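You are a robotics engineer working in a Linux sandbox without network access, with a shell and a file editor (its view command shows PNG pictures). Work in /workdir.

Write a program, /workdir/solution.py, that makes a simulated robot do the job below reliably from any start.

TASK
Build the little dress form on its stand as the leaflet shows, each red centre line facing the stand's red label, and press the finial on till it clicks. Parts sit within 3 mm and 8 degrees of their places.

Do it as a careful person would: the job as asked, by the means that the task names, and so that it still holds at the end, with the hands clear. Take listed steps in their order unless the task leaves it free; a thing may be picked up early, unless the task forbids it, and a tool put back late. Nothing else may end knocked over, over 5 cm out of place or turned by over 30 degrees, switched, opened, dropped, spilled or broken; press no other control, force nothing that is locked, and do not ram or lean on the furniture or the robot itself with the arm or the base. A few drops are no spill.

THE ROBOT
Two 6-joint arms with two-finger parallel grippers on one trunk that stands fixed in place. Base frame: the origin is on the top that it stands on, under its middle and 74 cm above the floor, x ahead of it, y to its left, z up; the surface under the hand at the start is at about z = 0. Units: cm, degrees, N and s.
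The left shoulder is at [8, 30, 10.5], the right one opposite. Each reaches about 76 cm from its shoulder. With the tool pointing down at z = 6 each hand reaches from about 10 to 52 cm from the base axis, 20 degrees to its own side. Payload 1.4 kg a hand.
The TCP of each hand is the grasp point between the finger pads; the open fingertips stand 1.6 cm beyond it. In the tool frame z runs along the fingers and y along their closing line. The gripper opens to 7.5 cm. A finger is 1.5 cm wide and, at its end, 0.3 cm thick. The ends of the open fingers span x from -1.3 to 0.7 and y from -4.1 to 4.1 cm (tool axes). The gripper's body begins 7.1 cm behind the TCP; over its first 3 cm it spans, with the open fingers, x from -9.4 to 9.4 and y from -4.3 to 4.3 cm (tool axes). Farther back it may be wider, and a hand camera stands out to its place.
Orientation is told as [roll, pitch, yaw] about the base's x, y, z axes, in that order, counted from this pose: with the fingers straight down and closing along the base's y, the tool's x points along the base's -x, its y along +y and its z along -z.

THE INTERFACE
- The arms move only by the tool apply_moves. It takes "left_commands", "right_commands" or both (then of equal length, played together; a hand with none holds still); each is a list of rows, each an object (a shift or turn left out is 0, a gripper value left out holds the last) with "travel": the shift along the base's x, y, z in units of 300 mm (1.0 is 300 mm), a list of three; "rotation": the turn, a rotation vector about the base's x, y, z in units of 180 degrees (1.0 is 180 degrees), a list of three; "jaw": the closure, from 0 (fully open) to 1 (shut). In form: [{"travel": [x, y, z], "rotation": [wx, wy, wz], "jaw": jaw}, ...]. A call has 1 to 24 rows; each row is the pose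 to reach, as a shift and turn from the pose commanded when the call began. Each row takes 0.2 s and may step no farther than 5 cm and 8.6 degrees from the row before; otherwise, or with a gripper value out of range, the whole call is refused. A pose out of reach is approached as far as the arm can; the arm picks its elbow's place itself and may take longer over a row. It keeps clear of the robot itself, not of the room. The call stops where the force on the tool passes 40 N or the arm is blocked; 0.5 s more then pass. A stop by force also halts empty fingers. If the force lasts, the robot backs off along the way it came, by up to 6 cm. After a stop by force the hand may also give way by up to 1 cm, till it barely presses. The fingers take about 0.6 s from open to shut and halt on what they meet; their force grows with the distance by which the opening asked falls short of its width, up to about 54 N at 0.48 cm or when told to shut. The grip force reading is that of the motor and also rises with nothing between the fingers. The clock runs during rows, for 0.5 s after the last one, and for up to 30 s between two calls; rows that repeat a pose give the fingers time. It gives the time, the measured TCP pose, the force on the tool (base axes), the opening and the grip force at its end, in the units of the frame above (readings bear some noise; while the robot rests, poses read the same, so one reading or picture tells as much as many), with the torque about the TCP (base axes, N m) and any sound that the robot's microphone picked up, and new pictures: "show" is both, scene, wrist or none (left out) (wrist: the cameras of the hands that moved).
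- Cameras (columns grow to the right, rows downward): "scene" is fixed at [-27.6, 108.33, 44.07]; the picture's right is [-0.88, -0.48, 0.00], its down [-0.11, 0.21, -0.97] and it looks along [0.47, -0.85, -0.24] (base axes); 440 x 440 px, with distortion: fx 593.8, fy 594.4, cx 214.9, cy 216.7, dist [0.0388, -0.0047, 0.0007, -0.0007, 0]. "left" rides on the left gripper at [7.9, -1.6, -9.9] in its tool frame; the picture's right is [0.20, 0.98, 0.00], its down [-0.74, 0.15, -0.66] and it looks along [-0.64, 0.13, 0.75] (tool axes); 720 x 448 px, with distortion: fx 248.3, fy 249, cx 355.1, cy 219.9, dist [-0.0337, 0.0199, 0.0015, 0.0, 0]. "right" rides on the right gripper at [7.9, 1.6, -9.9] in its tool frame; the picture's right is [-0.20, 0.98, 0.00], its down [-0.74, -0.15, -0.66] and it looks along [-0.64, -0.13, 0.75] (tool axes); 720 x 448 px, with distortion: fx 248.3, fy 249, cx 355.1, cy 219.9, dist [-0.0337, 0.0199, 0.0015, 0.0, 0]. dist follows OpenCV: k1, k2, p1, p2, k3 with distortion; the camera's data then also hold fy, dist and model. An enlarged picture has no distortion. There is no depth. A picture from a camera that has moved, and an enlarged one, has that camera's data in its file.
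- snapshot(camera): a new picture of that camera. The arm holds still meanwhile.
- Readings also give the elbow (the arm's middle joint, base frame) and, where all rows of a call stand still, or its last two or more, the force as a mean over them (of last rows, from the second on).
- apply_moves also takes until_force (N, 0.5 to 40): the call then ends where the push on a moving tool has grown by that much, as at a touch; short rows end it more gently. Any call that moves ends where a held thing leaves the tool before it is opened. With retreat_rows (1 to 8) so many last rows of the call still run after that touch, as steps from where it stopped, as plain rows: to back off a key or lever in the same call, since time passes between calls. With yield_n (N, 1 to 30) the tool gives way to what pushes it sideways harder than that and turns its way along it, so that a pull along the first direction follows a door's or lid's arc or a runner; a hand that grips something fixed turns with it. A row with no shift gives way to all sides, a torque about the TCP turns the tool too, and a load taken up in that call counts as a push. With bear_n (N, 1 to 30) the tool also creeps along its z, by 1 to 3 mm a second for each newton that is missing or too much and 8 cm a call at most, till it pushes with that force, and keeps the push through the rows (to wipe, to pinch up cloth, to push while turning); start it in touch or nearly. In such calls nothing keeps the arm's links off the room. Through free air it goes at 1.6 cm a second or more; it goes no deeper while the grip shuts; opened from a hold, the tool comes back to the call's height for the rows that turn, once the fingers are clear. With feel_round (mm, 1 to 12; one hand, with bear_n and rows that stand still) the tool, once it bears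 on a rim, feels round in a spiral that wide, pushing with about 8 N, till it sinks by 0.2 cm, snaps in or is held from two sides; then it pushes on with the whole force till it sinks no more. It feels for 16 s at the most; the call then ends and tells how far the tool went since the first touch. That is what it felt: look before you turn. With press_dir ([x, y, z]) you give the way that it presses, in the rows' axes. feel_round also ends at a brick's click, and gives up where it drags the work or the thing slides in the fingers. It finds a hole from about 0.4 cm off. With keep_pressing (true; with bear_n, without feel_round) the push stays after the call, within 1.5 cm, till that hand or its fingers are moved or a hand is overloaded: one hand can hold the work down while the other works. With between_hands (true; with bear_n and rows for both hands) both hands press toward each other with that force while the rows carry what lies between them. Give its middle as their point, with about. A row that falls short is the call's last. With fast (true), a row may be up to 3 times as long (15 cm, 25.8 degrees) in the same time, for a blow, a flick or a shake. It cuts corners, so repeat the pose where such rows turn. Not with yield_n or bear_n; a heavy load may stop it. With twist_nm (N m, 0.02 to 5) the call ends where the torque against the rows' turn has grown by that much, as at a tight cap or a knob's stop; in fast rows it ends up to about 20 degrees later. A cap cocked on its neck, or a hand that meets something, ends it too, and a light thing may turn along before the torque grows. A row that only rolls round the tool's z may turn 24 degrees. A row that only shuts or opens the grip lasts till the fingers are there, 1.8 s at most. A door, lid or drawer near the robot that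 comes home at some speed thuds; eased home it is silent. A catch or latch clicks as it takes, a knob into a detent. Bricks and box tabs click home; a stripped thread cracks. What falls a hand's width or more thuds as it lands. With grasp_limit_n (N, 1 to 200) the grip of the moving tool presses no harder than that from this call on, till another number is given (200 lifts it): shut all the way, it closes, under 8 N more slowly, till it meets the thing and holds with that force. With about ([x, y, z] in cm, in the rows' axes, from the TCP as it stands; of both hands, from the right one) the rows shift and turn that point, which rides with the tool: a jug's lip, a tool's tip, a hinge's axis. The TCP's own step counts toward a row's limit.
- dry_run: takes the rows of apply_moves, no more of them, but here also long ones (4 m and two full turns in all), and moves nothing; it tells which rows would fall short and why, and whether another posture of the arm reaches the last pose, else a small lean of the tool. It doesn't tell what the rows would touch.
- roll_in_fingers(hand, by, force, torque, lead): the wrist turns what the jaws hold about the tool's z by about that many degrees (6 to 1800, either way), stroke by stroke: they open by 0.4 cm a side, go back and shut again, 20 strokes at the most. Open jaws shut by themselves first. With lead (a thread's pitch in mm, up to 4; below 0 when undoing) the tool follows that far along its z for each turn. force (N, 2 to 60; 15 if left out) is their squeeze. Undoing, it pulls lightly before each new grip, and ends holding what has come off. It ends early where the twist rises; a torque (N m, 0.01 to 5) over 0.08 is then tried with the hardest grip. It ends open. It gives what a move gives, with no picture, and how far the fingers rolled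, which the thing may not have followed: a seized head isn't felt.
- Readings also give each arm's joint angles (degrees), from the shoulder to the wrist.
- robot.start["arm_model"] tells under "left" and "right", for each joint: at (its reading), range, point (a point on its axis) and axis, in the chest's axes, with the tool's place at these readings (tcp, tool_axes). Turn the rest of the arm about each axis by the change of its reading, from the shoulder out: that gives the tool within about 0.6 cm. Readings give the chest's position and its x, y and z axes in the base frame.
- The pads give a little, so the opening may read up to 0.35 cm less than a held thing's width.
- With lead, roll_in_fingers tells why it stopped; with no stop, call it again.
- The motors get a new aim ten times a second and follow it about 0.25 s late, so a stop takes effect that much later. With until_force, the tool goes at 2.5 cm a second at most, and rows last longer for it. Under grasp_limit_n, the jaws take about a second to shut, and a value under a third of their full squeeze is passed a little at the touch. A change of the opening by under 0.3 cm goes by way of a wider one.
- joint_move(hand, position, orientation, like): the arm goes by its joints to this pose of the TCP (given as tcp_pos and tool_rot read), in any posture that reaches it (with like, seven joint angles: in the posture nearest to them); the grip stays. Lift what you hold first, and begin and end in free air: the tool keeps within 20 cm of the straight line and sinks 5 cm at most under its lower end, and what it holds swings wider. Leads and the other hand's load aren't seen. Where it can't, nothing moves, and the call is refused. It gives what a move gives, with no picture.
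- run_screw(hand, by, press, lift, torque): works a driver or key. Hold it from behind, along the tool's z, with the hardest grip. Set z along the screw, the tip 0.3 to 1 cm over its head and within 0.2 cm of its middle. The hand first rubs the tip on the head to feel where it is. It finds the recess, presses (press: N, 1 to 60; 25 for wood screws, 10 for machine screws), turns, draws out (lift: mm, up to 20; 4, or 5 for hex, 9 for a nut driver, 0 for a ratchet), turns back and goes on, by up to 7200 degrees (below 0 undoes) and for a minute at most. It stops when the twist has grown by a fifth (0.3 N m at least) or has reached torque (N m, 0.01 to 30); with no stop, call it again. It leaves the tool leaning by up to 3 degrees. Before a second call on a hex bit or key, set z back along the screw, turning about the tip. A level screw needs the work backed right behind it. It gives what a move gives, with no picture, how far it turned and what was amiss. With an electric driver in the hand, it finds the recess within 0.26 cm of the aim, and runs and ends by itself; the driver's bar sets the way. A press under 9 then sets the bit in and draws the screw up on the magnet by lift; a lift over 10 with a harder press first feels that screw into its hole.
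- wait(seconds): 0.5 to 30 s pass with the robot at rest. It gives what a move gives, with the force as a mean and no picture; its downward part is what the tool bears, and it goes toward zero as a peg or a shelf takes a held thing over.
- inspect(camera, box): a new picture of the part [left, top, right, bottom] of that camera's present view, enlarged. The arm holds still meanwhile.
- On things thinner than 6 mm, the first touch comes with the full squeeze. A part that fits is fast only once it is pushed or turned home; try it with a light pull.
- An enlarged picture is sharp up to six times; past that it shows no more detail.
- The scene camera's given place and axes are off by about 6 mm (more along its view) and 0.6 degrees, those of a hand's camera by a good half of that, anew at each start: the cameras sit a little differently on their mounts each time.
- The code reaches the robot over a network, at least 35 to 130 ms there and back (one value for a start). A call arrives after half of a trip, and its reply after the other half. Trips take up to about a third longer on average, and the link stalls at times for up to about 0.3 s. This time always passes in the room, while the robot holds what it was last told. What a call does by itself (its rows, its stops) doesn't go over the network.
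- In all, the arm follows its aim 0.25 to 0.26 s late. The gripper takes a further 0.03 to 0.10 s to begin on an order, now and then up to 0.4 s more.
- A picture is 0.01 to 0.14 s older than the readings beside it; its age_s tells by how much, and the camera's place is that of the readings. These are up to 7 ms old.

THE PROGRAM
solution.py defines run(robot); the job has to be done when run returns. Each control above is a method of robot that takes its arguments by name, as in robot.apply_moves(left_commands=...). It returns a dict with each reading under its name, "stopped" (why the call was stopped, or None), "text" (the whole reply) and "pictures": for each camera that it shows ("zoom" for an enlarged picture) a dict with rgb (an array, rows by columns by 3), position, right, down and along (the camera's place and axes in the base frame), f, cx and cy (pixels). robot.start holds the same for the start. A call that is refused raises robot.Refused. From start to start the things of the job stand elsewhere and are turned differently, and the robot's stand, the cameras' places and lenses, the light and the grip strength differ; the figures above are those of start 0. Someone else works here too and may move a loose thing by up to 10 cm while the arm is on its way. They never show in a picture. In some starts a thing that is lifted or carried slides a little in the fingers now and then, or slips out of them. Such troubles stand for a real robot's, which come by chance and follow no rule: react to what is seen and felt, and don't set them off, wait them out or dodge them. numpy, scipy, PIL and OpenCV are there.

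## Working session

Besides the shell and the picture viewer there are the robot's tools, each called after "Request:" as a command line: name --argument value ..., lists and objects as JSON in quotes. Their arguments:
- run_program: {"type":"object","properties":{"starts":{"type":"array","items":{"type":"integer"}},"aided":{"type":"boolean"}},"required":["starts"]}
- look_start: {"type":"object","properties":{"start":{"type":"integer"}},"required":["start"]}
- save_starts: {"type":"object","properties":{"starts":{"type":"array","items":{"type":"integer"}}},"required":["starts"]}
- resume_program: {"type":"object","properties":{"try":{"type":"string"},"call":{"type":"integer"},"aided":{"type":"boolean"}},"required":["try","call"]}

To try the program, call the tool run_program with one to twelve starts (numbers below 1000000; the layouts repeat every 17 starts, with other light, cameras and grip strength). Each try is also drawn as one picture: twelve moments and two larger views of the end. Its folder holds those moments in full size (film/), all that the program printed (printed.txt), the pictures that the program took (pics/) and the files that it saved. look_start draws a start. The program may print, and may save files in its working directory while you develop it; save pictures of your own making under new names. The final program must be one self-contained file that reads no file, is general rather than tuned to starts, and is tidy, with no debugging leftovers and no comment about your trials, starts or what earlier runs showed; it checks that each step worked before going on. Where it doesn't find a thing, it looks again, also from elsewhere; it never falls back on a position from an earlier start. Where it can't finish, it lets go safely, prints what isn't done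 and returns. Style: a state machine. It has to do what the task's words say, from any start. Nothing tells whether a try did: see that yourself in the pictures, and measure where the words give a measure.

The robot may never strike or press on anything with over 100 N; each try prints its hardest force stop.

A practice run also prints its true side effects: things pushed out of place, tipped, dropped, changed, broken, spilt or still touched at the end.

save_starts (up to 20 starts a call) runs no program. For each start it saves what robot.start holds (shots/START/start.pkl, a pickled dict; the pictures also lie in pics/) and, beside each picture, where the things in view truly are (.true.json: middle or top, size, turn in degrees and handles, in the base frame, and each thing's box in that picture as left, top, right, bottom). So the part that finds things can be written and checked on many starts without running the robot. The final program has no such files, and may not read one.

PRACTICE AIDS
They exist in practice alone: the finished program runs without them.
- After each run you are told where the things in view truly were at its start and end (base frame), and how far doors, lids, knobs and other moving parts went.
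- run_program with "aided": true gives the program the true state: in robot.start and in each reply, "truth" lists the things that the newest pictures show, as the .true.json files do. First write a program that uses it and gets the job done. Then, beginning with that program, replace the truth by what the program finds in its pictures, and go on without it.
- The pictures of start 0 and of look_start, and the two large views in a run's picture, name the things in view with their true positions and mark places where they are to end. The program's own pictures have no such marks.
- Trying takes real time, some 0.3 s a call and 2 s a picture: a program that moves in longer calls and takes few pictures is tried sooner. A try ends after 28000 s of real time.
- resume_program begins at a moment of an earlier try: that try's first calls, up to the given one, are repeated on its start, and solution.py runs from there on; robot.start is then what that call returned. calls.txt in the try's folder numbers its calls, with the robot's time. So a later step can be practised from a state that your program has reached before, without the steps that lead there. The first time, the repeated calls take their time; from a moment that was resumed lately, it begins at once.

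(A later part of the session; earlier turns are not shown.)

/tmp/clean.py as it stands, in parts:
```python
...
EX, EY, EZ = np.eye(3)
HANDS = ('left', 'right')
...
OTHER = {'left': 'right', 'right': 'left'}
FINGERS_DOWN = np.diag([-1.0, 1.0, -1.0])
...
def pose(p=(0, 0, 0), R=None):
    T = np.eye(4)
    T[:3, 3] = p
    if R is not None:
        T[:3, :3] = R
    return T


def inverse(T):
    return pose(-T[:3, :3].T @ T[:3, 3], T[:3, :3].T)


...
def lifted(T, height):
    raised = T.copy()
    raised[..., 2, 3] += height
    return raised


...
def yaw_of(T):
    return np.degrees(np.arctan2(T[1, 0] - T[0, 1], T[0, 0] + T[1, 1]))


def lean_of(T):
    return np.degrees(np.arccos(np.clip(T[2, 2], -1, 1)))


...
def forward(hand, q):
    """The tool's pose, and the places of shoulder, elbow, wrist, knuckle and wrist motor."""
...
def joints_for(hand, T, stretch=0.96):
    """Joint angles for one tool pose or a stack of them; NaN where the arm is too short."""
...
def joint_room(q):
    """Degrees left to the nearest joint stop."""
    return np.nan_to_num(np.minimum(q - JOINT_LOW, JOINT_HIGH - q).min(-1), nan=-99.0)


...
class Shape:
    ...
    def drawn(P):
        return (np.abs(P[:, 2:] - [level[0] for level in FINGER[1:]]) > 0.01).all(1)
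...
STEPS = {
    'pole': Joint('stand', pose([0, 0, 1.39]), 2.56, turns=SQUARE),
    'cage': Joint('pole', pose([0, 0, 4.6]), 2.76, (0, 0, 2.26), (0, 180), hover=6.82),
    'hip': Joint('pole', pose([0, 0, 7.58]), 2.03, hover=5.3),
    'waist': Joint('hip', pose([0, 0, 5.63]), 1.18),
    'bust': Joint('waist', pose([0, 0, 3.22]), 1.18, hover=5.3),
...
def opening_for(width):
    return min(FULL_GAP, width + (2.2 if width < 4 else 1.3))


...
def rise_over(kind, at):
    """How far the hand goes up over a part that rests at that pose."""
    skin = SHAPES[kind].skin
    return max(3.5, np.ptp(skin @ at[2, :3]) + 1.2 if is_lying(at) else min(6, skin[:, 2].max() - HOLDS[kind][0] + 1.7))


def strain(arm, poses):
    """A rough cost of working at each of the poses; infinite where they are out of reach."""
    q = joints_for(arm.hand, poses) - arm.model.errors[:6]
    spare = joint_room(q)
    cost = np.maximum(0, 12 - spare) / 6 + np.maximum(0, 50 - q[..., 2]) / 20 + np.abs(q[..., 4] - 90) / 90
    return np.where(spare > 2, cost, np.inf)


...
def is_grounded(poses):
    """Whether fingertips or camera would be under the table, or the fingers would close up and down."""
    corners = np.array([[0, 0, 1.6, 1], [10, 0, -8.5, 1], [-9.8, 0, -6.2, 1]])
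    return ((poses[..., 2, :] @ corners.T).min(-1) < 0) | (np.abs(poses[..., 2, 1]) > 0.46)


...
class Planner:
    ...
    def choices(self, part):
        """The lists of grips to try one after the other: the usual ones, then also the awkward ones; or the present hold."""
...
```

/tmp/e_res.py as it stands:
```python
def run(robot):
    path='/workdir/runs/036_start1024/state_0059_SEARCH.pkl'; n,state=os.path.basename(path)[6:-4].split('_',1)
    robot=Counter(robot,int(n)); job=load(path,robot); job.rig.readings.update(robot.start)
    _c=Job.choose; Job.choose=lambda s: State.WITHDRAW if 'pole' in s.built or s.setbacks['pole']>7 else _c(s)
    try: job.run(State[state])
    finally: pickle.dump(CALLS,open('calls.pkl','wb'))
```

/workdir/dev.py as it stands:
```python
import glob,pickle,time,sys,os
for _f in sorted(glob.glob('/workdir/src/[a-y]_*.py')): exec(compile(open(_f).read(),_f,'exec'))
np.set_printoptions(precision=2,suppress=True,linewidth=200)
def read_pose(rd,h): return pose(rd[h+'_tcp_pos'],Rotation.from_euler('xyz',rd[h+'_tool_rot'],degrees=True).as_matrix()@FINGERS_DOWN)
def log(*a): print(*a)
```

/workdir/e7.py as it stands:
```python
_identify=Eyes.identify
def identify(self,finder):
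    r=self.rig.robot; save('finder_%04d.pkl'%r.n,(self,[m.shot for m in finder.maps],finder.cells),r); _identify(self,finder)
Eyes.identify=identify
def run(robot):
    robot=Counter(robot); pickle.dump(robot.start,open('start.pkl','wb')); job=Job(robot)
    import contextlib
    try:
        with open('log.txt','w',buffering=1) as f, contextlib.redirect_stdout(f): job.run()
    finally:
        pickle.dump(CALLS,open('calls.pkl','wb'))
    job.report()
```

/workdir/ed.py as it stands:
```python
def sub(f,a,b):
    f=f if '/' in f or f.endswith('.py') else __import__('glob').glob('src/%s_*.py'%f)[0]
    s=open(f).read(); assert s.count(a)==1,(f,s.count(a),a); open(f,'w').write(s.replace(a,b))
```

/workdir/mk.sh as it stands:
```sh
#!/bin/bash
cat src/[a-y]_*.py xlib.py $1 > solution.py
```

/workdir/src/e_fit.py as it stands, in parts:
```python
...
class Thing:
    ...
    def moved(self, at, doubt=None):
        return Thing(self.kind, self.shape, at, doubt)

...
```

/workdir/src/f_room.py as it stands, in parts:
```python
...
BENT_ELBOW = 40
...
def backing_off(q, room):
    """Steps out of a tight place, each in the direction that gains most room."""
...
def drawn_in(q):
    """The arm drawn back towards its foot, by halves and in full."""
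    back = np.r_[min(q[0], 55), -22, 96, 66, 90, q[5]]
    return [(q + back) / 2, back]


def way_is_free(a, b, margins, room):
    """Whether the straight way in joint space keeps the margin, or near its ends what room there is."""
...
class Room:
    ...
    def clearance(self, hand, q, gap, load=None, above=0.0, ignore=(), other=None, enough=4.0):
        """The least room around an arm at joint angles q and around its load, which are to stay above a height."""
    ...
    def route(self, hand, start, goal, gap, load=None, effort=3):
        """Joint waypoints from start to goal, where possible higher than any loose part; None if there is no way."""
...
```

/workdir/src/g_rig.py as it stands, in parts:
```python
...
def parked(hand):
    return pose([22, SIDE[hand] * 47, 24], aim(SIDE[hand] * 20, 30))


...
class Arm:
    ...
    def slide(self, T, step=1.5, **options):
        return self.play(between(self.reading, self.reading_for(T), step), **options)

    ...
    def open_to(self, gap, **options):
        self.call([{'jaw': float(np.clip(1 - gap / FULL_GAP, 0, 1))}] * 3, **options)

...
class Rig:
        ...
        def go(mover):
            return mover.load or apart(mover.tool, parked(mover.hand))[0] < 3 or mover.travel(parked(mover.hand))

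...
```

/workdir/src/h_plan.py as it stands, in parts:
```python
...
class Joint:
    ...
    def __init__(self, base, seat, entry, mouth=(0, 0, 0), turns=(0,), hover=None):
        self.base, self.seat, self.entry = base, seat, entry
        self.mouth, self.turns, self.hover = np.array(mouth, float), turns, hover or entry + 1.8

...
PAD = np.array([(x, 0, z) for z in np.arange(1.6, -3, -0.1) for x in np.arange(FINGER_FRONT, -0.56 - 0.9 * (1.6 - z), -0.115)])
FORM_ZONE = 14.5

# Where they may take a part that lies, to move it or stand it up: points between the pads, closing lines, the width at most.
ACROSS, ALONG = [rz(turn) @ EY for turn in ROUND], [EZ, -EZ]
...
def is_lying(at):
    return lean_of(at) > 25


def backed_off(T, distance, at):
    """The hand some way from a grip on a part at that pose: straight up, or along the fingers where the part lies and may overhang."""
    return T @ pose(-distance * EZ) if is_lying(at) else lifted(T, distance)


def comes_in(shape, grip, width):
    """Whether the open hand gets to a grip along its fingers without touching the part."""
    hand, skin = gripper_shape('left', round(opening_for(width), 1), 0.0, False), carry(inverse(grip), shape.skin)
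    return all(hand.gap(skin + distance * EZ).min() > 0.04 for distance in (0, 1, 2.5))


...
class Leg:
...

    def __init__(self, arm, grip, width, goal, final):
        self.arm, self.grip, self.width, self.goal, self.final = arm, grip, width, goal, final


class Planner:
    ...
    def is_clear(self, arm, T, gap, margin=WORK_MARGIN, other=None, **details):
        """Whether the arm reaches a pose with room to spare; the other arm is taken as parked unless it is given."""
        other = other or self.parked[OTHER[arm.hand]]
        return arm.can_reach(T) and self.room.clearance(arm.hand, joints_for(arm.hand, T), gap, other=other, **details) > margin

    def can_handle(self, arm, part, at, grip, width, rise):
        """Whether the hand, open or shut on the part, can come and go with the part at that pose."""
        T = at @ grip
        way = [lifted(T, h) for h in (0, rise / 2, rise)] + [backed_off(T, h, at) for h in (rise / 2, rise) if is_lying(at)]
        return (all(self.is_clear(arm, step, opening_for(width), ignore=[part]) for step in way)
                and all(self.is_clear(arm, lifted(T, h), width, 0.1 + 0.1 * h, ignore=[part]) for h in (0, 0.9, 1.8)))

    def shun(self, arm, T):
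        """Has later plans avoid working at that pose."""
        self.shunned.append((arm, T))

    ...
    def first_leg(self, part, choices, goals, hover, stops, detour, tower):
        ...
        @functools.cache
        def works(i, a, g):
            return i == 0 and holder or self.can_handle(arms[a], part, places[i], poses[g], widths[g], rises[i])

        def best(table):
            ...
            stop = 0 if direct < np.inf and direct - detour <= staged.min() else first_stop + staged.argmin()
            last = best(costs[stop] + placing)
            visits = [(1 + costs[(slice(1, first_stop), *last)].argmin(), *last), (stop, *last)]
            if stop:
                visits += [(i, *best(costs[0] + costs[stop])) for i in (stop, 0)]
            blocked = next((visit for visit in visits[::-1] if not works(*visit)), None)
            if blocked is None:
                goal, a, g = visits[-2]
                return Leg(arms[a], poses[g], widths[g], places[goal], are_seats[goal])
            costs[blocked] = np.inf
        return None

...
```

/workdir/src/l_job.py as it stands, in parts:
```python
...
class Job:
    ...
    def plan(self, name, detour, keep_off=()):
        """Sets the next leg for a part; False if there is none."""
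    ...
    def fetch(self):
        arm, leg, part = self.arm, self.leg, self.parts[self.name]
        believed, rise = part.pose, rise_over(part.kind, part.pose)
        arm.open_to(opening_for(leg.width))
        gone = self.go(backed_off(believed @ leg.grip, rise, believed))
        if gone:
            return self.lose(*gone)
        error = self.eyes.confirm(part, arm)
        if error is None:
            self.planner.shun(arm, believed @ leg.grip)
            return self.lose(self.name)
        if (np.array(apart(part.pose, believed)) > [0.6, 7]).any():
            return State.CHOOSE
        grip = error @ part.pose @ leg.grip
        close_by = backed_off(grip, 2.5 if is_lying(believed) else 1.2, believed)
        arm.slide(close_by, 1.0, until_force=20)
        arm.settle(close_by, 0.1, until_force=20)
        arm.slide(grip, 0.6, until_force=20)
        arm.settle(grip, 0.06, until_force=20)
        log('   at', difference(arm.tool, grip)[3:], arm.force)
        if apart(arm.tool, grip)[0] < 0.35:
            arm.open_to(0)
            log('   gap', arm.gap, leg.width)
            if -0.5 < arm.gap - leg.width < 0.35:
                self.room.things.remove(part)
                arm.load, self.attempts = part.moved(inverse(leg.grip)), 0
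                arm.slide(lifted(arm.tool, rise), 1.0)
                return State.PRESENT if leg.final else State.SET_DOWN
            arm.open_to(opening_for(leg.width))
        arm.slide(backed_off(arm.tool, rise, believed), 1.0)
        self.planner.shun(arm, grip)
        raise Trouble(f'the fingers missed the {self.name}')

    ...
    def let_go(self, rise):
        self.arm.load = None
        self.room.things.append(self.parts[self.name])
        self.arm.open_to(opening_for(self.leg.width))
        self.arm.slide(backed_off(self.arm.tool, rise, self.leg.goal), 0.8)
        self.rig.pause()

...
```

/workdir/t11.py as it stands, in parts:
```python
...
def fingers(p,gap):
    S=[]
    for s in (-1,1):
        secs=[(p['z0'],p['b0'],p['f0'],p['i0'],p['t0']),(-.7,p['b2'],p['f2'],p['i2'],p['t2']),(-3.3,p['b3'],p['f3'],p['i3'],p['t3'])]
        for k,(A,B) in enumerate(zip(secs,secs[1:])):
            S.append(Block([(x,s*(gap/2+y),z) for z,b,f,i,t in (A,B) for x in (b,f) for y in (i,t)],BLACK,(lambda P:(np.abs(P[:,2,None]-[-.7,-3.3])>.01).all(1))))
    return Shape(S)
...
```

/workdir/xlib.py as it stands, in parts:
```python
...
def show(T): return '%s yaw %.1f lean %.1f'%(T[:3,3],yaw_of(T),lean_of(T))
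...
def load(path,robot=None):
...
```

```bash
cd /workdir; export OMP_NUM_THREADS=1; cat > t68.py <<'EOF'
exec(open('/workdir/fake.py').read())
exec(open('xlib.py').read()); PICS=False
job=load(sys.argv[1],None); name=sys.argv[2]; pl=job.planner
part=job.parts.get(name) or job.eyes.last_seen[name]
print(show(part.pose),part.middle,'stand',job.parts['stand'].middle, yaw_of(job.parts['stand'].pose))
for g,w,d in pl.choices(part)[-1]:
    T=part.pose@g
    if is_grounded(T): continue
    for arm in job.rig.arms.values():
        if strain(arm,T[None])[0]<99:
            def clr(T): 
                q=joints_for(arm.hand,T)
                return -9 if np.isnan(q).any() else job.room.clearance(arm.hand,q,opening_for(w),other=pl.parked[OTHER[arm.hand]],ignore=[part])
            c=clr(T)
            if c>0.2: print(arm.hand,'heading %4.0f tilt %3.0f'%(yaw_of(T@pose(R=FINGERS_DOWN)),180-lean_of(T)),'clr %.2f'%c,'up',[round(clr(lifted(T,h)),2) for h in (1.2,2,3.5)],'along',[round(clr(T@pose(-h*EZ)),2) for h in (1.5,3.5,5)])
EOF
timeout 250 python t68.py runs/042_start1053/state_0626_CHOOSE.pkl plate | head -60
```

```text
[31.84  0.6   0.68] yaw 7.3 lean 0.3 [31.84  0.6   1.08] stand [31.5   8.28  2.58] -90.46030507124927
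right heading   82 tilt  45 clr 0.54 up [np.float64(0.64), np.float64(0.07), np.float64(-1.0)] along [np.float64(0.99), np.float64(1.22), np.float64(1.21)]
right heading   97 tilt  40 clr 0.38 up [np.float64(-0.07), np.float64(-0.59), np.float64(-0.84)] along [np.float64(0.69), np.float64(0.39), np.float64(0.39)]
right heading   97 tilt  45 clr 0.53 up [np.float64(0.65), np.float64(0.08), np.float64(-0.97)] along [np.float64(1.06), np.float64(1.4), np.float64(1.42)]
right heading  112 tilt  45 clr 0.28 up [np.float64(0.45), np.float64(0.09), np.float64(-0.98)] along [np.float64(0.92), np.float64(1.18), np.float64(1.35)]
right heading   82 tilt  45 clr 0.54 up [np.float64(0.64), np.float64(0.07), np.float64(-1.0)] along [np.float64(0.99), np.float64(1.22), np.float64(1.21)]
right heading   97 tilt  40 clr 0.39 up [np.float64(-0.06), np.float64(-0.57), np.float64(-0.85)] along [np.float64(0.71), np.float64(0.41), np.float64(0.41)]
right heading   97 tilt  45 clr 0.53 up [np.float64(0.65), np.float64(0.08), np.float64(-0.97)] along [np.float64(1.06), np.float64(1.4), np.float64(1.42)]
right heading  112 tilt  45 clr 0.28 up [np.float64(0.45), np.float64(0.09), np.float64(-0.98)] along [np.float64(0.92), np.float64(1.18), np.float64(1.35)]
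```

```bash
cd /workdir; export OMP_NUM_THREADS=1; cp -r src src_bak13; grep -n "backed_off\|Leg(" src/*.py xlib.py e7.py | grep -v "^src/h_plan.py.*def "; cat > e_fix2.py <<'EOF'
from ed import sub
sub('h', '''def backed_off(T, distance, at):
    """The hand some way from a grip on a part at that pose: straight up, or along the fingers where the part lies and may overhang."""
    return T @ pose(-distance * EZ) if is_lying(at) else lifted(T, distance)
''', '''def backed_off(T, distance, slanting):
    """The hand some way from a grip: straight up, or slanting along the fingers where something may overhang."""
    return T @ pose(-distance * EZ) if slanting else lifted(T, distance)
''')
sub('h', "[backed_off(T, h, at) for h in (rise / 2, rise) if is_lying(at)]", "[backed_off(T, h, True) for h in (rise / 2, rise) if is_lying(at)]")
sub('h', '''    def __init__(self, arm, grip, width, goal, final):
        self.arm, self.grip, self.width, self.goal, self.final = arm, grip, width, goal, final
''', '''    def __init__(self, arm, grip, width, goal, final, slanting):
        self.arm, self.grip, self.width, self.goal, self.final, self.slanting = arm, grip, width, goal, final, slanting
''')
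sub('h', '''    def shun(self, arm, T):
''', '''    def can_draw_out(self, arm, part, grip, width, rise):
        """Whether a part that rests at the foot of the half-built form can be taken from there along the fingers."""
        T, around = part.pose @ grip, np.array([thing.middle for thing in self.room.things]) - part.middle
        overhung = ((around[:, 2] > 12) & (np.hypot(*around.T[:2]) < FORM_ZONE)).any()
        return (overhung and T[2, 2] < -0.45 and self.is_clear(arm, T, width, 0.1, ignore=[part])
                and all(self.is_clear(arm, backed_off(T, h, True), opening_for(width), ignore=[part]) for h in (0, rise / 2, rise))
                and self.is_clear(arm, backed_off(T, rise, True), width, load=part.moved(inverse(grip)), ignore=[part])
                and comes_in(part.shape, grip, width))

    def shun(self, arm, T):
''')
sub('h', '''        def works(i, a, g):
            return i == 0 and holder or self.can_handle(arms[a], part, places[i], poses[g], widths[g], rises[i])
''', '''        def works_upright(i, a, g):
            return i == 0 and holder or self.can_handle(arms[a], part, places[i], poses[g], widths[g], rises[i])

        @functools.cache
        def works(i, a, g):
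            return works_upright(i, a, g) or i == 0 and self.can_draw_out(arms[a], part, poses[g], widths[g], rises[0])
''')
sub('h', "places[goal], are_seats[goal])", "places[goal], are_seats[goal], not works_upright(0, a, g))")
sub('l', '''        arm.open_to(opening_for(leg.width))
        gone = self.go(backed_off(believed @ leg.grip, rise, believed))
''', '''        slanting = leg.slanting or is_lying(believed)
        arm.open_to(opening_for(leg.width))
        gone = self.go(backed_off(believed @ leg.grip, rise, slanting))
''')
sub('l', "backed_off(grip, 2.5 if is_lying(believed) else 1.2, believed)", "backed_off(grip, 2.5 if slanting else 1.2, slanting)")
sub('l', "                arm.slide(lifted(arm.tool, rise), 1.0)\n", "                arm.slide(backed_off(arm.tool, rise, leg.slanting), 1.0)\n")
sub('l', "backed_off(arm.tool, rise, believed), 1.0)", "backed_off(arm.tool, rise, slanting), 1.0)")
sub('l', "backed_off(self.arm.tool, rise, self.leg.goal)", "backed_off(self.arm.tool, rise, is_lying(self.leg.goal))")
EOF
PYTHONPATH=. python e_fix2.py; ./mk.sh e7.py; grep -n "backed_off" src/*.py; (time ALL=1 timeout 270 python t54.py 10 plate) 2>&1 | tail -20
```

```text
src/h_plan.py:197:        way = [lifted(T, h) for h in (0, rise / 2, rise)] + [backed_off(T, h, at) for h in (rise / 2, rise) if is_lying(at)]
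src/h_plan.py:275:                return Leg(arms[a], poses[g], widths[g], places[goal], are_seats[goal])
src/l_job.py:182:        gone = self.go(backed_off(believed @ leg.grip, rise, believed))
src/l_job.py:192:        close_by = backed_off(grip, 2.5 if is_lying(believed) else 1.2, believed)
src/l_job.py:207:        arm.slide(backed_off(arm.tool, rise, believed), 1.0)
src/l_job.py:247:        self.arm.slide(backed_off(self.arm.tool, rise, self.leg.goal), 0.8)
src/h_plan.py:136:def backed_off(T, distance, slanting):
src/h_plan.py:197:        way = [lifted(T, h) for h in (0, rise / 2, rise)] + [backed_off(T, h, True) for h in (rise / 2, rise) if is_lying(at)]
src/h_plan.py:206:                and all(self.is_clear(arm, backed_off(T, h, True), opening_for(width), ignore=[part]) for h in (0, rise / 2, rise))
src/h_plan.py:207:                and self.is_clear(arm, backed_off(T, rise, True), width, load=part.moved(inverse(grip)), ignore=[part])
src/l_job.py:183:        gone = self.go(backed_off(believed @ leg.grip, rise, slanting))
src/l_job.py:193:        close_by = backed_off(grip, 2.5 if slanting else 1.2, slanting)
src/l_job.py:205:                arm.slide(backed_off(arm.tool, rise, leg.slanting), 1.0)
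src/l_job.py:208:        arm.slide(backed_off(arm.tool, rise, slanting), 1.0)
src/l_job.py:248:        self.arm.slide(backed_off(self.arm.tool, rise, is_lying(self.leg.goal)), 0.8)

real	4m30.023s
user	0m0.492s
sys	0m0.130s
```

```bash
cd /workdir; pgrep -af "t54|python" | head; cat res.sh; ls runs/042_start1053/ | grep state | tail -12; grep -n "can_draw_out\|slanting" src/*.py | wc -l
```

```text
#!/bin/bash
# res.sh state.pkl : solution.py that goes on from a saved state
cat > /tmp/e_res.py <<F
def run(robot):
    path='/workdir/$1'; n,state=os.path.basename(path)[6:-4].split('_',1)
    robot=Counter(robot,int(n)); job=load(path,robot); job.rig.readings.update(robot.start)
    $2
    try: job.run(State[state])
    finally: pickle.dump(CALLS,open('calls.pkl','wb'))
F
./mk.sh /tmp/e_res.py
state_0639_SEARCH.pkl
state_0651_CHOOSE.pkl
state_0651_RECOVER.pkl
state_0652_CHOOSE.pkl
state_0652_SEARCH.pkl
state_0664_CHOOSE.pkl
state_0664_RECOVER.pkl
state_0665_CHOOSE.pkl
state_0665_SEARCH.pkl
state_0676_CHOOSE.pkl
state_0676_RECOVER.pkl
state_0677_CHOOSE.pkl
12
```

```bash
cd /workdir; export OMP_NUM_THREADS=1; cat > t69.py <<'EOF'
exec(open('/workdir/fake.py').read())
exec(open('xlib.py').read()); PICS=False
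import time
job=load(sys.argv[1],None); name=sys.argv[2]
t=time.process_time(); print(job.plan(name,4), 'cpu %.1f'%(time.process_time()-t))
leg=job.leg; print(leg.slanting, leg.final, leg.arm.hand)
part=job.parts[name]; arm=leg.arm; rise=rise_over(part.kind,part.pose)
job.room.arms={h:job.planner.parked[h] for h in HANDS}
T=backed_off(part.pose@leg.grip,rise,leg.slanting)
t=time.process_time(); r=job.room.route(arm.hand,joints_for(arm.hand,parked(arm.hand)),joints_for(arm.hand,T),opening_for(leg.width)); print('in',None if r is None else np.round(r),'cpu %.1f'%(time.process_time()-t))
job.room.things.remove(part); load_=part.moved(inverse(leg.grip))
G=lifted(leg.goal@leg.grip,STEPS[name].hover if leg.final else rise)
t=time.process_time(); r=job.room.route(arm.hand,joints_for(arm.hand,T),joints_for(arm.hand,G),leg.width,load_); print('out',None if r is None else np.round(r),'cpu %.1f'%(time.process_time()-t))
EOF
timeout 100 python t69.py runs/042_start1053/state_0626_CHOOSE.pkl plate
```

```text
   plan plate 4 right grip yaw 75 tilt 45 w 3.0 stage [ 21.23 -16.72   0.6 ] yaw 0.0 lean 0.0
True cpu 1.0
True False right
in None cpu 14.9
out [[ 38.   4. 126.  15.  61. -35.]
 [ 39.   6. 128.  17.  63. -37.]
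 [ 17. -32. 151.  31.  57. -43.]
 [ 19. -40. 152.  39.  54. -47.]] cpu 2.1
```

```bash
cd /workdir; export OMP_NUM_THREADS=1; cat > e_fix3.py <<'EOF'
from ed import sub
sub('f', '''def drawn_in(q):
    """The arm drawn back towards its foot, by halves and in full."""
    back = np.r_[min(q[0], 55), -22, 96, 66, 90, q[5]]
    return [(q + back) / 2, back]
''', '''def drawn_in(hand, q):
    """The arm drawn back towards its foot, and the hand along its fingers, by halves and in full."""
    back = np.r_[min(q[0], 55), -22, 96, 66, 90, q[5]]
    along = [joints_for(hand, forward(hand, q)[0] @ pose(-distance * EZ)) for distance in (6, 12)]
    return [(q + back) / 2, back] + [drawn for drawn in along if joint_room(drawn) > 5 and drawn[2] > BENT_ELBOW]
''')
sub('f', "*drawn_in(end)]", "*drawn_in(hand, end)]")
EOF
PYTHONPATH=. python e_fix3.py; ./mk.sh e7.py; timeout 100 python t69.py runs/042_start1053/state_0626_CHOOSE.pkl plate
```

```text
   plan plate 4 right grip yaw 75 tilt 45 w 3.0 stage [ 21.23 -16.72   0.6 ] yaw 0.0 lean 0.0
True cpu 0.9
True False right
in None cpu 16.6
out [[ 38.   4. 126.  15.  61. -35.]
 [ 39.   6. 128.  17.  63. -37.]
 [ 17. -32. 151.  31.  57. -43.]
 [ 19. -40. 152.  39.  54. -47.]] cpu 2.5
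```

```bash
cd /workdir; export OMP_NUM_THREADS=1; cat > t70.py <<'EOF'
exec(open('/workdir/fake.py').read())
exec(open('xlib.py').read()); PICS=False
import time
job=load(sys.argv[1],None); name=sys.argv[2]
job.plan(name,4)
leg=job.leg
part=job.parts[name]; arm=leg.arm; rise=rise_over(part.kind,part.pose); hand=arm.hand; gap=opening_for(leg.width)
job.room.arms={h:job.planner.parked[h] for h in HANDS}
print('unseen',job.room.unseen)
room=lambda q: job.room.clearance(hand,q,gap)
T=backed_off(part.pose@leg.grip,rise,leg.slanting); g=joints_for(hand,T); s=joints_for(hand,parked(hand))
print('goal',np.round(g),room(g),'start',np.round(s),room(s))
for q in [*backing_off(g,room),*drawn_in(hand,g)]:
    print(np.round(q),forward(hand,q)[0][:3,3],'room %.2f'%room(q),way_is_free(g,q,(min(1.6,room(g)-.25),min(1.6,room(q)-.25)),room),way_is_free(s,q,(1.6,min(1.6,room(q)-.25)),room))
for d in (6,9,12):
    q=joints_for(hand,T@pose(-d*EZ)); print(d,np.round(q),room(q))
print('now',np.round(arm.motors))
EOF
timeout 100 python t70.py runs/042_start1053/state_0626_CHOOSE.pkl plate
```

```text
   plan plate 4 right grip yaw 75 tilt 45 w 3.0 stage [ 21.23 -16.72   0.6 ] yaw 0.0 lean 0.0
unseen 0.0
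goal [ 38.   4. 126.  15.  61. -35.] 1.2234041687917045 start [-53. -18.  94.  78.  74. -29.] 7.88608361173544
[ 39.   4. 127.  15.  60. -39.] [30.68 -2.76  4.18] room 1.11 True False
[ 38.   5. 127.  16.  62. -34.] [30.76 -3.12  3.7 ] room 1.31 True False
[ 39.   4. 128.  17.  62. -36.] [29.8  -3.83  2.82] room 0.89 True False
[ 39.   3. 127.  16.  61. -37.] [30.75 -2.95  4.28] room 1.33 True False
[ 38.  -9. 111.  40.  75. -35.] [32.39 -7.   16.1 ] room 2.98 False True
[ 38. -22.  96.  66.  90. -35.] [ 28.49 -15.45  26.77] room 7.80 False True
[ 32.  -5. 124.  29.  57. -40.] [30.82 -6.71  9.08] room 2.25 False True
[ 25. -12. 119.  44.  54. -48.] [ 30.24 -10.9   13.34] room 5.94 False True
6 [ 32.  -5. 124.  29.  57. -40.] 2.252336317686732
9 [ 29.  -9. 122.  36.  56. -44.] 4.327970219689329
12 [ 25. -12. 119.  44.  54. -48.] 5.937378529780923
now [-54. -15.  91.  77.  73. -26.]
```

```bash
cd /workdir; export OMP_NUM_THREADS=1; cat > e_fix4.py <<'EOF'
from ed import sub
sub('f', '''def drawn_in(hand, q):
    """The arm drawn back towards its foot, and the hand along its fingers, by halves and in full."""
    back = np.r_[min(q[0], 55), -22, 96, 66, 90, q[5]]
    along = [joints_for(hand, forward(hand, q)[0] @ pose(-distance * EZ)) for distance in (6, 12)]
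    return [(q + back) / 2, back] + [drawn for drawn in along if joint_room(drawn) > 5 and drawn[2] > BENT_ELBOW]
''','''def drawn_in(q):
    """The arm drawn back towards its foot, by halves and in full."""
    back = np.r_[min(q[0], 55), -22, 96, 66, 90, q[5]]
    return [(q + back) / 2, back]
''')
sub('f', "*drawn_in(hand, end)]", "*drawn_in(end)]")
sub('h', "FORM_ZONE = 14.5\n", "FORM_ZONE = 14.5\nDRAW_OUT = 9.0\n")
sub('h', "def can_draw_out(self, arm, part, grip, width, rise):", "def can_draw_out(self, arm, part, grip, width):")
sub('h', '''        return (overhung and T[2, 2] < -0.45 and self.is_clear(arm, T, width, 0.1, ignore=[part])
                and all(self.is_clear(arm, backed_off(T, h, True), opening_for(width), ignore=[part]) for h in (0, rise / 2, rise))
                and self.is_clear(arm, backed_off(T, rise, True), width, load=part.moved(inverse(grip)), ignore=[part])
                and comes_in(part.shape, grip, width))
''','''        way, load = [backed_off(T, h, True) for h in np.linspace(0, DRAW_OUT, 6)], part.moved(inverse(grip))
        return (overhung and T[2, 2] < -0.45 and self.is_clear(arm, T, width, 0.1, ignore=[part])
                and all(self.is_clear(arm, step, opening_for(width), ignore=[part]) for step in way)
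                and all(self.is_clear(arm, step, width, load=load, ignore=[part]) for step in way[1:])
                and comes_in(part.shape, grip, width))
''')
sub('h', "poses[g], widths[g], rises[0])", "poses[g], widths[g])")
sub('l', "        believed, rise = part.pose, rise_over(part.kind, part.pose)\n", "        believed, rise = part.pose, DRAW_OUT if leg.slanting else rise_over(part.kind, part.pose)\n")
EOF
PYTHONPATH=. python e_fix4.py; ./mk.sh e7.py; sed -i 's/rise=rise_over(part.kind,part.pose)$/rise=DRAW_OUT/' t69.py; timeout 100 python t69.py runs/042_start1053/state_0626_CHOOSE.pkl plate; ./res.sh runs/042_start1053/state_0626_CHOOSE.pkl ""
```

```text
   plan plate 4 right grip yaw 75 tilt 45 w 3.0 stage [ 21.23 -16.72   0.6 ] yaw 0.0 lean 0.0
True cpu 1.3
True False right
in [[-53. -18.  94.  78.  74. -29.]
 [-53. -18.  94.  78.  74. -29.]
 [ 33.  -6. 117.  36.  58. -40.]
 [ 33.  -5. 124.  27.  58. -40.]] cpu 0.1
out [[ 33.  -5. 124.  27.  58. -40.]
 [ 33.  -6. 117.  37.  58. -40.]
 [ 19. -40. 136.  55.  54. -47.]
 [ 19. -41. 140.  52.  54. -47.]] cpu 0.1
```

```bash
cd /workdir; export OMP_NUM_THREADS=1; head -5 fake.py; (timeout 600 python t25.py 3 > /tmp/t25_3.txt 2>&1; timeout 400 python t25.py 9 > /tmp/t25_9.txt 2>&1) > /dev/null 2>&1 &
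sleep 1
```

```text
exec(open('/workdir/dev.py').read())
import json
class Fake:
    """kinematic stand-in for planning tests"""
    def __init__(self,n):
```

Request:
resume_program --try "042_start1053" --call 626

```text
start 1053: the program ran to its end; ended at 1181 s after 132 calls; force stops 0; side effects: none; picture: runs/043_start1053/film.png
truly, at the start (base frame, cm): square form pole middle [45.6, 21.0, 5.4], turned -90.0 degrees; skirt cage middle [13.7, 12.9, 1.8], turned 11.0 degrees; hip section middle [28.5, -8.0, 4.0], turned -53.0 degrees; waist section middle [37.6, 38.2, 2.8], turned -3.0 degrees; bust section middle [43.0, 29.9, 4.8], turned -161.0 degrees; neck section middle [35.2, -17.8, 2.5], turned 137.0 degrees; form arm middle [22.3, -23.8, 4.2], turned -35.0 degrees; form arm middle [37.1, 21.5, 4.2], turned -71.0 degrees; neck plate middle [42.2, -2.4, 1.0], turned 88.0 degrees; wooden finial middle [17.9, -8.4, 2.1], turned -30.0 degrees; blue project board middle [35.6, 8.0, 1.4], turned -90.0 degrees; small form stand middle [31.6, 8.0, 2.6], turned -90.0 degrees; dress form leaflet middle [65.4, 8.0, 13.3], turned -90.0 degrees
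truly, at the end (base frame, cm): square form pole middle [31.6, 8.0, 6.8], turned 180.0 degrees; skirt cage middle [31.6, 8.0, 8.1], turned 89.0 degrees; hip section middle [31.8, 8.0, 13.0], turned -90.0 degrees; waist section middle [31.5, 8.0, 17.4], turned -90.0 degrees; bust section middle [31.1, 8.0, 22.6], turned -90.0 degrees; neck section middle [31.5, 8.0, 27.5], turned -91.0 degrees; form arm middle [31.5, 2.1, 21.3], turned -90.0 degrees; form arm middle [31.6, 13.8, 21.3], turned 90.0 degrees; neck plate middle [31.5, 8.0, 28.4], turned 134.0 degrees; wooden finial middle [31.5, 8.0, 30.3], turned -10.0 degrees
9.1 lean 0.6
   sight [0.05 0.06 0.43] base 0.83 [ 0.8 -0.4  0.3]
== RELEASE plate call 696 clock 1094.4 real 1387 cpu 10
   eased [-0.02 -0.01  0.12] [-0.7  0.2 -0.4]
== CHECK plate call 700 clock 1099.4 real 1393 cpu 10
      refit 0.73 #702 plate [31.45  8.18 27.96] yaw -91.4 lean 0.3
   check plate [0.02 0.04 0.14] plate [31.45  8.18 27.96] yaw -91.4 lean 0.3
== CHOOSE plate call 702 clock 1099.4 real 1396 cpu 10
   plan finial 4 left grip yaw -60 tilt 45 w 2.2 FINAL [31.43  8.18 28.72] yaw 13.6 lean 0.3
== FETCH finial call 702 clock 1099.4 real 1397 cpu 12
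      round finial 0.99
      refit 0.96 #708 finial [17.65 -8.09  0.6 ] yaw -7.3 lean 0.2
      pinned False
   at [ 0.   -0.05  0.02] [ 0.   0.4 -0.7]
   gap 2.11 2.229178842827194
== PRESENT finial call 718 clock 1124.5 real 1429 cpu 12
      refit 0.96 #727 finial [31.42  7.95 31.65] yaw 13.0 lean 1.1
   sight [0.2  2.94 1.29] base 0.73 [0.4 0.3 0. ]
   slid 0.04 0.8
== LINE_UP finial call 727 clock 1138.5 real 1456 cpu 14
   settle [0.02 0.01 1.05] [ 1.1 -0.2  1.9]
      refit 0.95 #733 finial [31.51  8.2  29.75] yaw 13.1 lean 0.7
   sight [0.05 1.06 0.61] base 0.76 [-0.5  0.3  0.5]
   slid 0.03 0.1
== ENTER finial call 733 clock 1143.2 real 1465 cpu 14
   push 0.27 [ 0.   -0.09  0.37] [0.4 0.6 0.8]
      refit 0.95 #737 finial [31.5   8.15 29.05] yaw 12.7 lean 0.7
   sight [0.05 0.37 0.37] base 0.74 [ 0.8 -0.4  1.3]
== PRESS finial call 737 clock 1146.5 real 1474 cpu 14
   push 0.22 [-0.02  0.04  0.23] [ 1.9 -1.2  2.8]
   push 0.05 [-0.04 -0.02  0.2 ] [-0.5  0.   0.3]
   push -0.20 [ 0.08 -0.13  0.19] [ 0.7 -1.1  2.8]
   [741] extra {'heard': 'snap'}
   push -0.20 [-0.04 -0.03  0.07] [-1.   0.6  1. ]
== RELEASE finial call 741 clock 1151.5 real 1485 cpu 14
   eased [-0.01 -0.05  0.05] [-0.3  0.2  1. ]
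== CHECK finial call 745 clock 1156.0 real 1492 cpu 14
      refit 0.83 #747 finial [31.38  8.2  28.78] yaw -91.1 lean 0.4
   check finial [0.   0.11 0.24] finial [31.38  8.2  28.78] yaw -91.1 lean 0.4
== CHOOSE finial call 747 clock 1156.0 real 1495 cpu 15
== AUDIT finial call 747 clock 1156.0 real 1495 cpu 15
      refit 0.86 #752 arm [31.29  2.2  17.63] yaw -91.9 lean 4.0
   check first arm [0.13 0.07 4.04] arm [31.29  2.2  17.63] yaw -91.9 lean 4.0
      refit 0.75 #757 arm [31.46 14.12 17.65] yaw 85.5 lean 4.5
   check second arm [0.14 0.09 6.17] arm [31.46 14.12 17.65] yaw 85.5 lean 4.5
== WITHDRAW finial call 757 clock 1175.8 real 1522 cpu 18
The form is built and the finial has clicked.
```

```bash
cd /workdir; export OMP_NUM_THREADS=1; tail -3 /tmp/t25_3.txt /tmp/t25_9.txt 2>&1 | cut -c1-200; grep -c TROUBLE /tmp/t25_3.txt /tmp/t25_9.txt; grep -n "TROUBLE\|plan " runs/043_start1053/printed.txt | head; cp -r src src_bak14; python final.py; python -m py_compile solution.py && wc -l solution.py; grep -n "log(\|pickle\|open(\|truth" solution.py | head; diff <(cat solution_v1.py) solution.py | head -150; cp solution.py solution_v2.py
```

```text
tail: option used in invalid context -- 3
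/tmp/t25_3.txt:0
/tmp/t25_9.txt:0
2:   plan plate 4 right grip yaw 75 tilt 45 w 3.0 stage [ 21.23 -16.72   0.6 ] yaw 0.0 lean 0.0
13:TROUBLE Trouble('the part has left the fingers')
19:   plan plate 99 left grip yaw -75 tilt 45 w 3.0 FINAL [31.37  8.12 27.95] yaw 29.1 lean 0.4
53:   plan finial 4 left grip yaw -60 tilt 45 w 2.2 FINAL [31.43  8.18 28.72] yaw 13.6 lean 0.3
lines 2732 longest 138 over 130: 10
2732 solution.py
282:            self.blurred[sigma] = np.log(cv2.GaussianBlur(self.rgb.astype('f4'), (0, 0), sigma) + 12) - self.cast
324:    grey = cv2.GaussianBlur(np.log(rgb[..., 0] + rgb[..., 1] + 10), (0, 0), 1.0)
241a242
> BOARD_BLUE = np.array([-0.21, -0.005, 0.215], 'f4')
824c825,826
<         strength = self.strength((before + middle + after) / 3, np.abs(after - before).mean(-1) / 3)
---
>         depth = 1 + int(0.08 * np.median(scale) / step)
>         strength = self.strength((before + middle + after) / 3, np.abs(after - before).mean(-1) / 3, depth)
834,835c836,837
<     def strength(self, profile, lengthwise):
<         """How much each step of a profile looks like the edge of that paint."""
---
>     def strength(self, profile, lengthwise, depth):
>         """How much each step of a profile looks like the edge of that paint. Cloth and wood are warm a little way in."""
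839c841
<         warmth = profile[:, :-4, 0] - profile[:, :-4, 2]
---
>         warmth = ndimage.maximum_filter1d(profile[:, :-4, 0] - profile[:, :-4, 2], depth, origin=(depth - 1) // 2)
913a916
> BENT_ELBOW = 40
955c958
<         if joint_room(raised) > 5:
---
>         if joint_room(raised) > 5 and raised[2] > BENT_ELBOW:
1085c1088
<                 if q[2] > 40 and lean(q) < most_lean and room(q) > TRAVEL_MARGIN + 0.5:
---
>                 if q[2] > BENT_ELBOW and lean(q) < most_lean and room(q) > TRAVEL_MARGIN + 0.5:
1227c1230
<         if waypoints is None:
---
>         if waypoints is None or np.isnan([self.model.joints(forward(self.hand, q)[0]) for q in waypoints[1:]]).any():
1256a1260,1270
>     def match_board(self, shots):
>         """Measures the colour cast anew on the board's blue, as the fingers also take a tint from what lies under them."""
>         squares = itertools.product(*(np.arange(GRID / 2 - half, half, GRID) for half in BOARD_HALF), [BOARD_TOP])
>         squares = carry(self.room.board, list(squares))
>         blues = np.concatenate([sample(shot.lens.tones(1.0), shot.project(squares[shot.sees(squares)])) for shot in shots])
>         if len(blues) > 100:
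>             tint = np.median(blues, 0) - BOARD_BLUE
>             self.cast = self.cast + tint - tint.mean()
>             for shot in shots:
>                 shot.lens.cast, shot.lens.blurred = self.cast, {}
> 
1423a1438
> DRAW_OUT = 9.0
1493,1495c1508,1510
< def backed_off(T, distance, at):
<     """The hand some way from a grip on a part at that pose: straight up, or along the fingers where the part lies and may overhang."""
<     return T @ pose(-distance * EZ) if is_lying(at) else lifted(T, distance)
---
> def backed_off(T, distance, slanting):
>     """The hand some way from a grip: straight up, or slanting along the fingers where something may overhang."""
>     return T @ pose(-distance * EZ) if slanting else lifted(T, distance)
1536,1537c1551,1552
<     def __init__(self, arm, grip, width, goal, final):
<         self.arm, self.grip, self.width, self.goal, self.final = arm, grip, width, goal, final
---
>     def __init__(self, arm, grip, width, goal, final, slanting):
>         self.arm, self.grip, self.width, self.goal, self.final, self.slanting = arm, grip, width, goal, final, slanting
1554c1569
<         way = [lifted(T, h) for h in (0, rise / 2, rise)] + [backed_off(T, h, at) for h in (rise / 2, rise) if is_lying(at)]
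---
>         way = [lifted(T, h) for h in (0, rise / 2, rise)] + [backed_off(T, h, True) for h in (rise / 2, rise) if is_lying(at)]
1557a1573,1582
>     def can_draw_out(self, arm, part, grip, width):
>         """Whether a part that rests at the foot of the half-built form can be taken from there along the fingers."""
>         T, around = part.pose @ grip, np.array([thing.middle for thing in self.room.things]) - part.middle
>         overhung = ((around[:, 2] > 12) & (np.hypot(*around.T[:2]) < FORM_ZONE)).any()
>         way, load = [backed_off(T, h, True) for h in np.linspace(0, DRAW_OUT, 6)], part.moved(inverse(grip))
>         return (overhung and T[2, 2] < -0.45 and self.is_clear(arm, T, width, 0.1, ignore=[part])
>                 and all(self.is_clear(arm, step, opening_for(width), ignore=[part]) for step in way)
>                 and all(self.is_clear(arm, step, width, load=load, ignore=[part]) for step in way[1:])
>                 and comes_in(part.shape, grip, width))
> 
1612c1637
<         def works(i, a, g):
---
>         def works_upright(i, a, g):
1614a1640,1643
>         @functools.cache
>         def works(i, a, g):
>             return works_upright(i, a, g) or i == 0 and self.can_draw_out(arms[a], part, poses[g], widths[g])
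> 
1632c1661
<                 return Leg(arms[a], poses[g], widths[g], places[goal], are_seats[goal])
---
>                 return Leg(arms[a], poses[g], widths[g], places[goal], are_seats[goal], not works_upright(0, a, g))
2122a2152,2153
>         for arm in self.rig.arms.values():
>             arm.match_board([shot for taker, shot in taken if taker is arm])
2328a2360
>         self.trouble = Trouble(f"lost sight of the {', '.join(names)}")
2415c2447,2448
<         believed, rise = part.pose, rise_over(part.kind, part.pose)
---
>         believed, rise = part.pose, DRAW_OUT if leg.slanting else rise_over(part.kind, part.pose)
>         slanting = leg.slanting or is_lying(believed)
2417,2418c2450,2453
<         gone = self.go(backed_off(believed @ leg.grip, rise, believed))
<         error = None if gone else self.eyes.confirm(part, arm)
---
>         gone = self.go(backed_off(believed @ leg.grip, rise, slanting))
>         if gone:
>             return self.lose(*gone)
>         error = self.eyes.confirm(part, arm)
2420c2455,2456
<             return self.lose(*gone or [self.name])
---
>             self.planner.shun(arm, believed @ leg.grip)
>             return self.lose(self.name)
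2424c2460
<         close_by = backed_off(grip, 2.5 if is_lying(believed) else 1.2, believed)
---
>         close_by = backed_off(grip, 2.5 if slanting else 1.2, slanting)
2434c2470
<                 arm.slide(lifted(arm.tool, rise), 1.0)
---
>                 arm.slide(backed_off(arm.tool, rise, leg.slanting), 1.0)
2437c2473
<         arm.slide(backed_off(arm.tool, rise, believed), 1.0)
---
>         arm.slide(backed_off(arm.tool, rise, slanting), 1.0)
2475c2511
<         self.arm.slide(backed_off(self.arm.tool, rise, self.leg.goal), 0.8)
---
>         self.arm.slide(backed_off(self.arm.tool, rise, is_lying(self.leg.goal)), 0.8)
```

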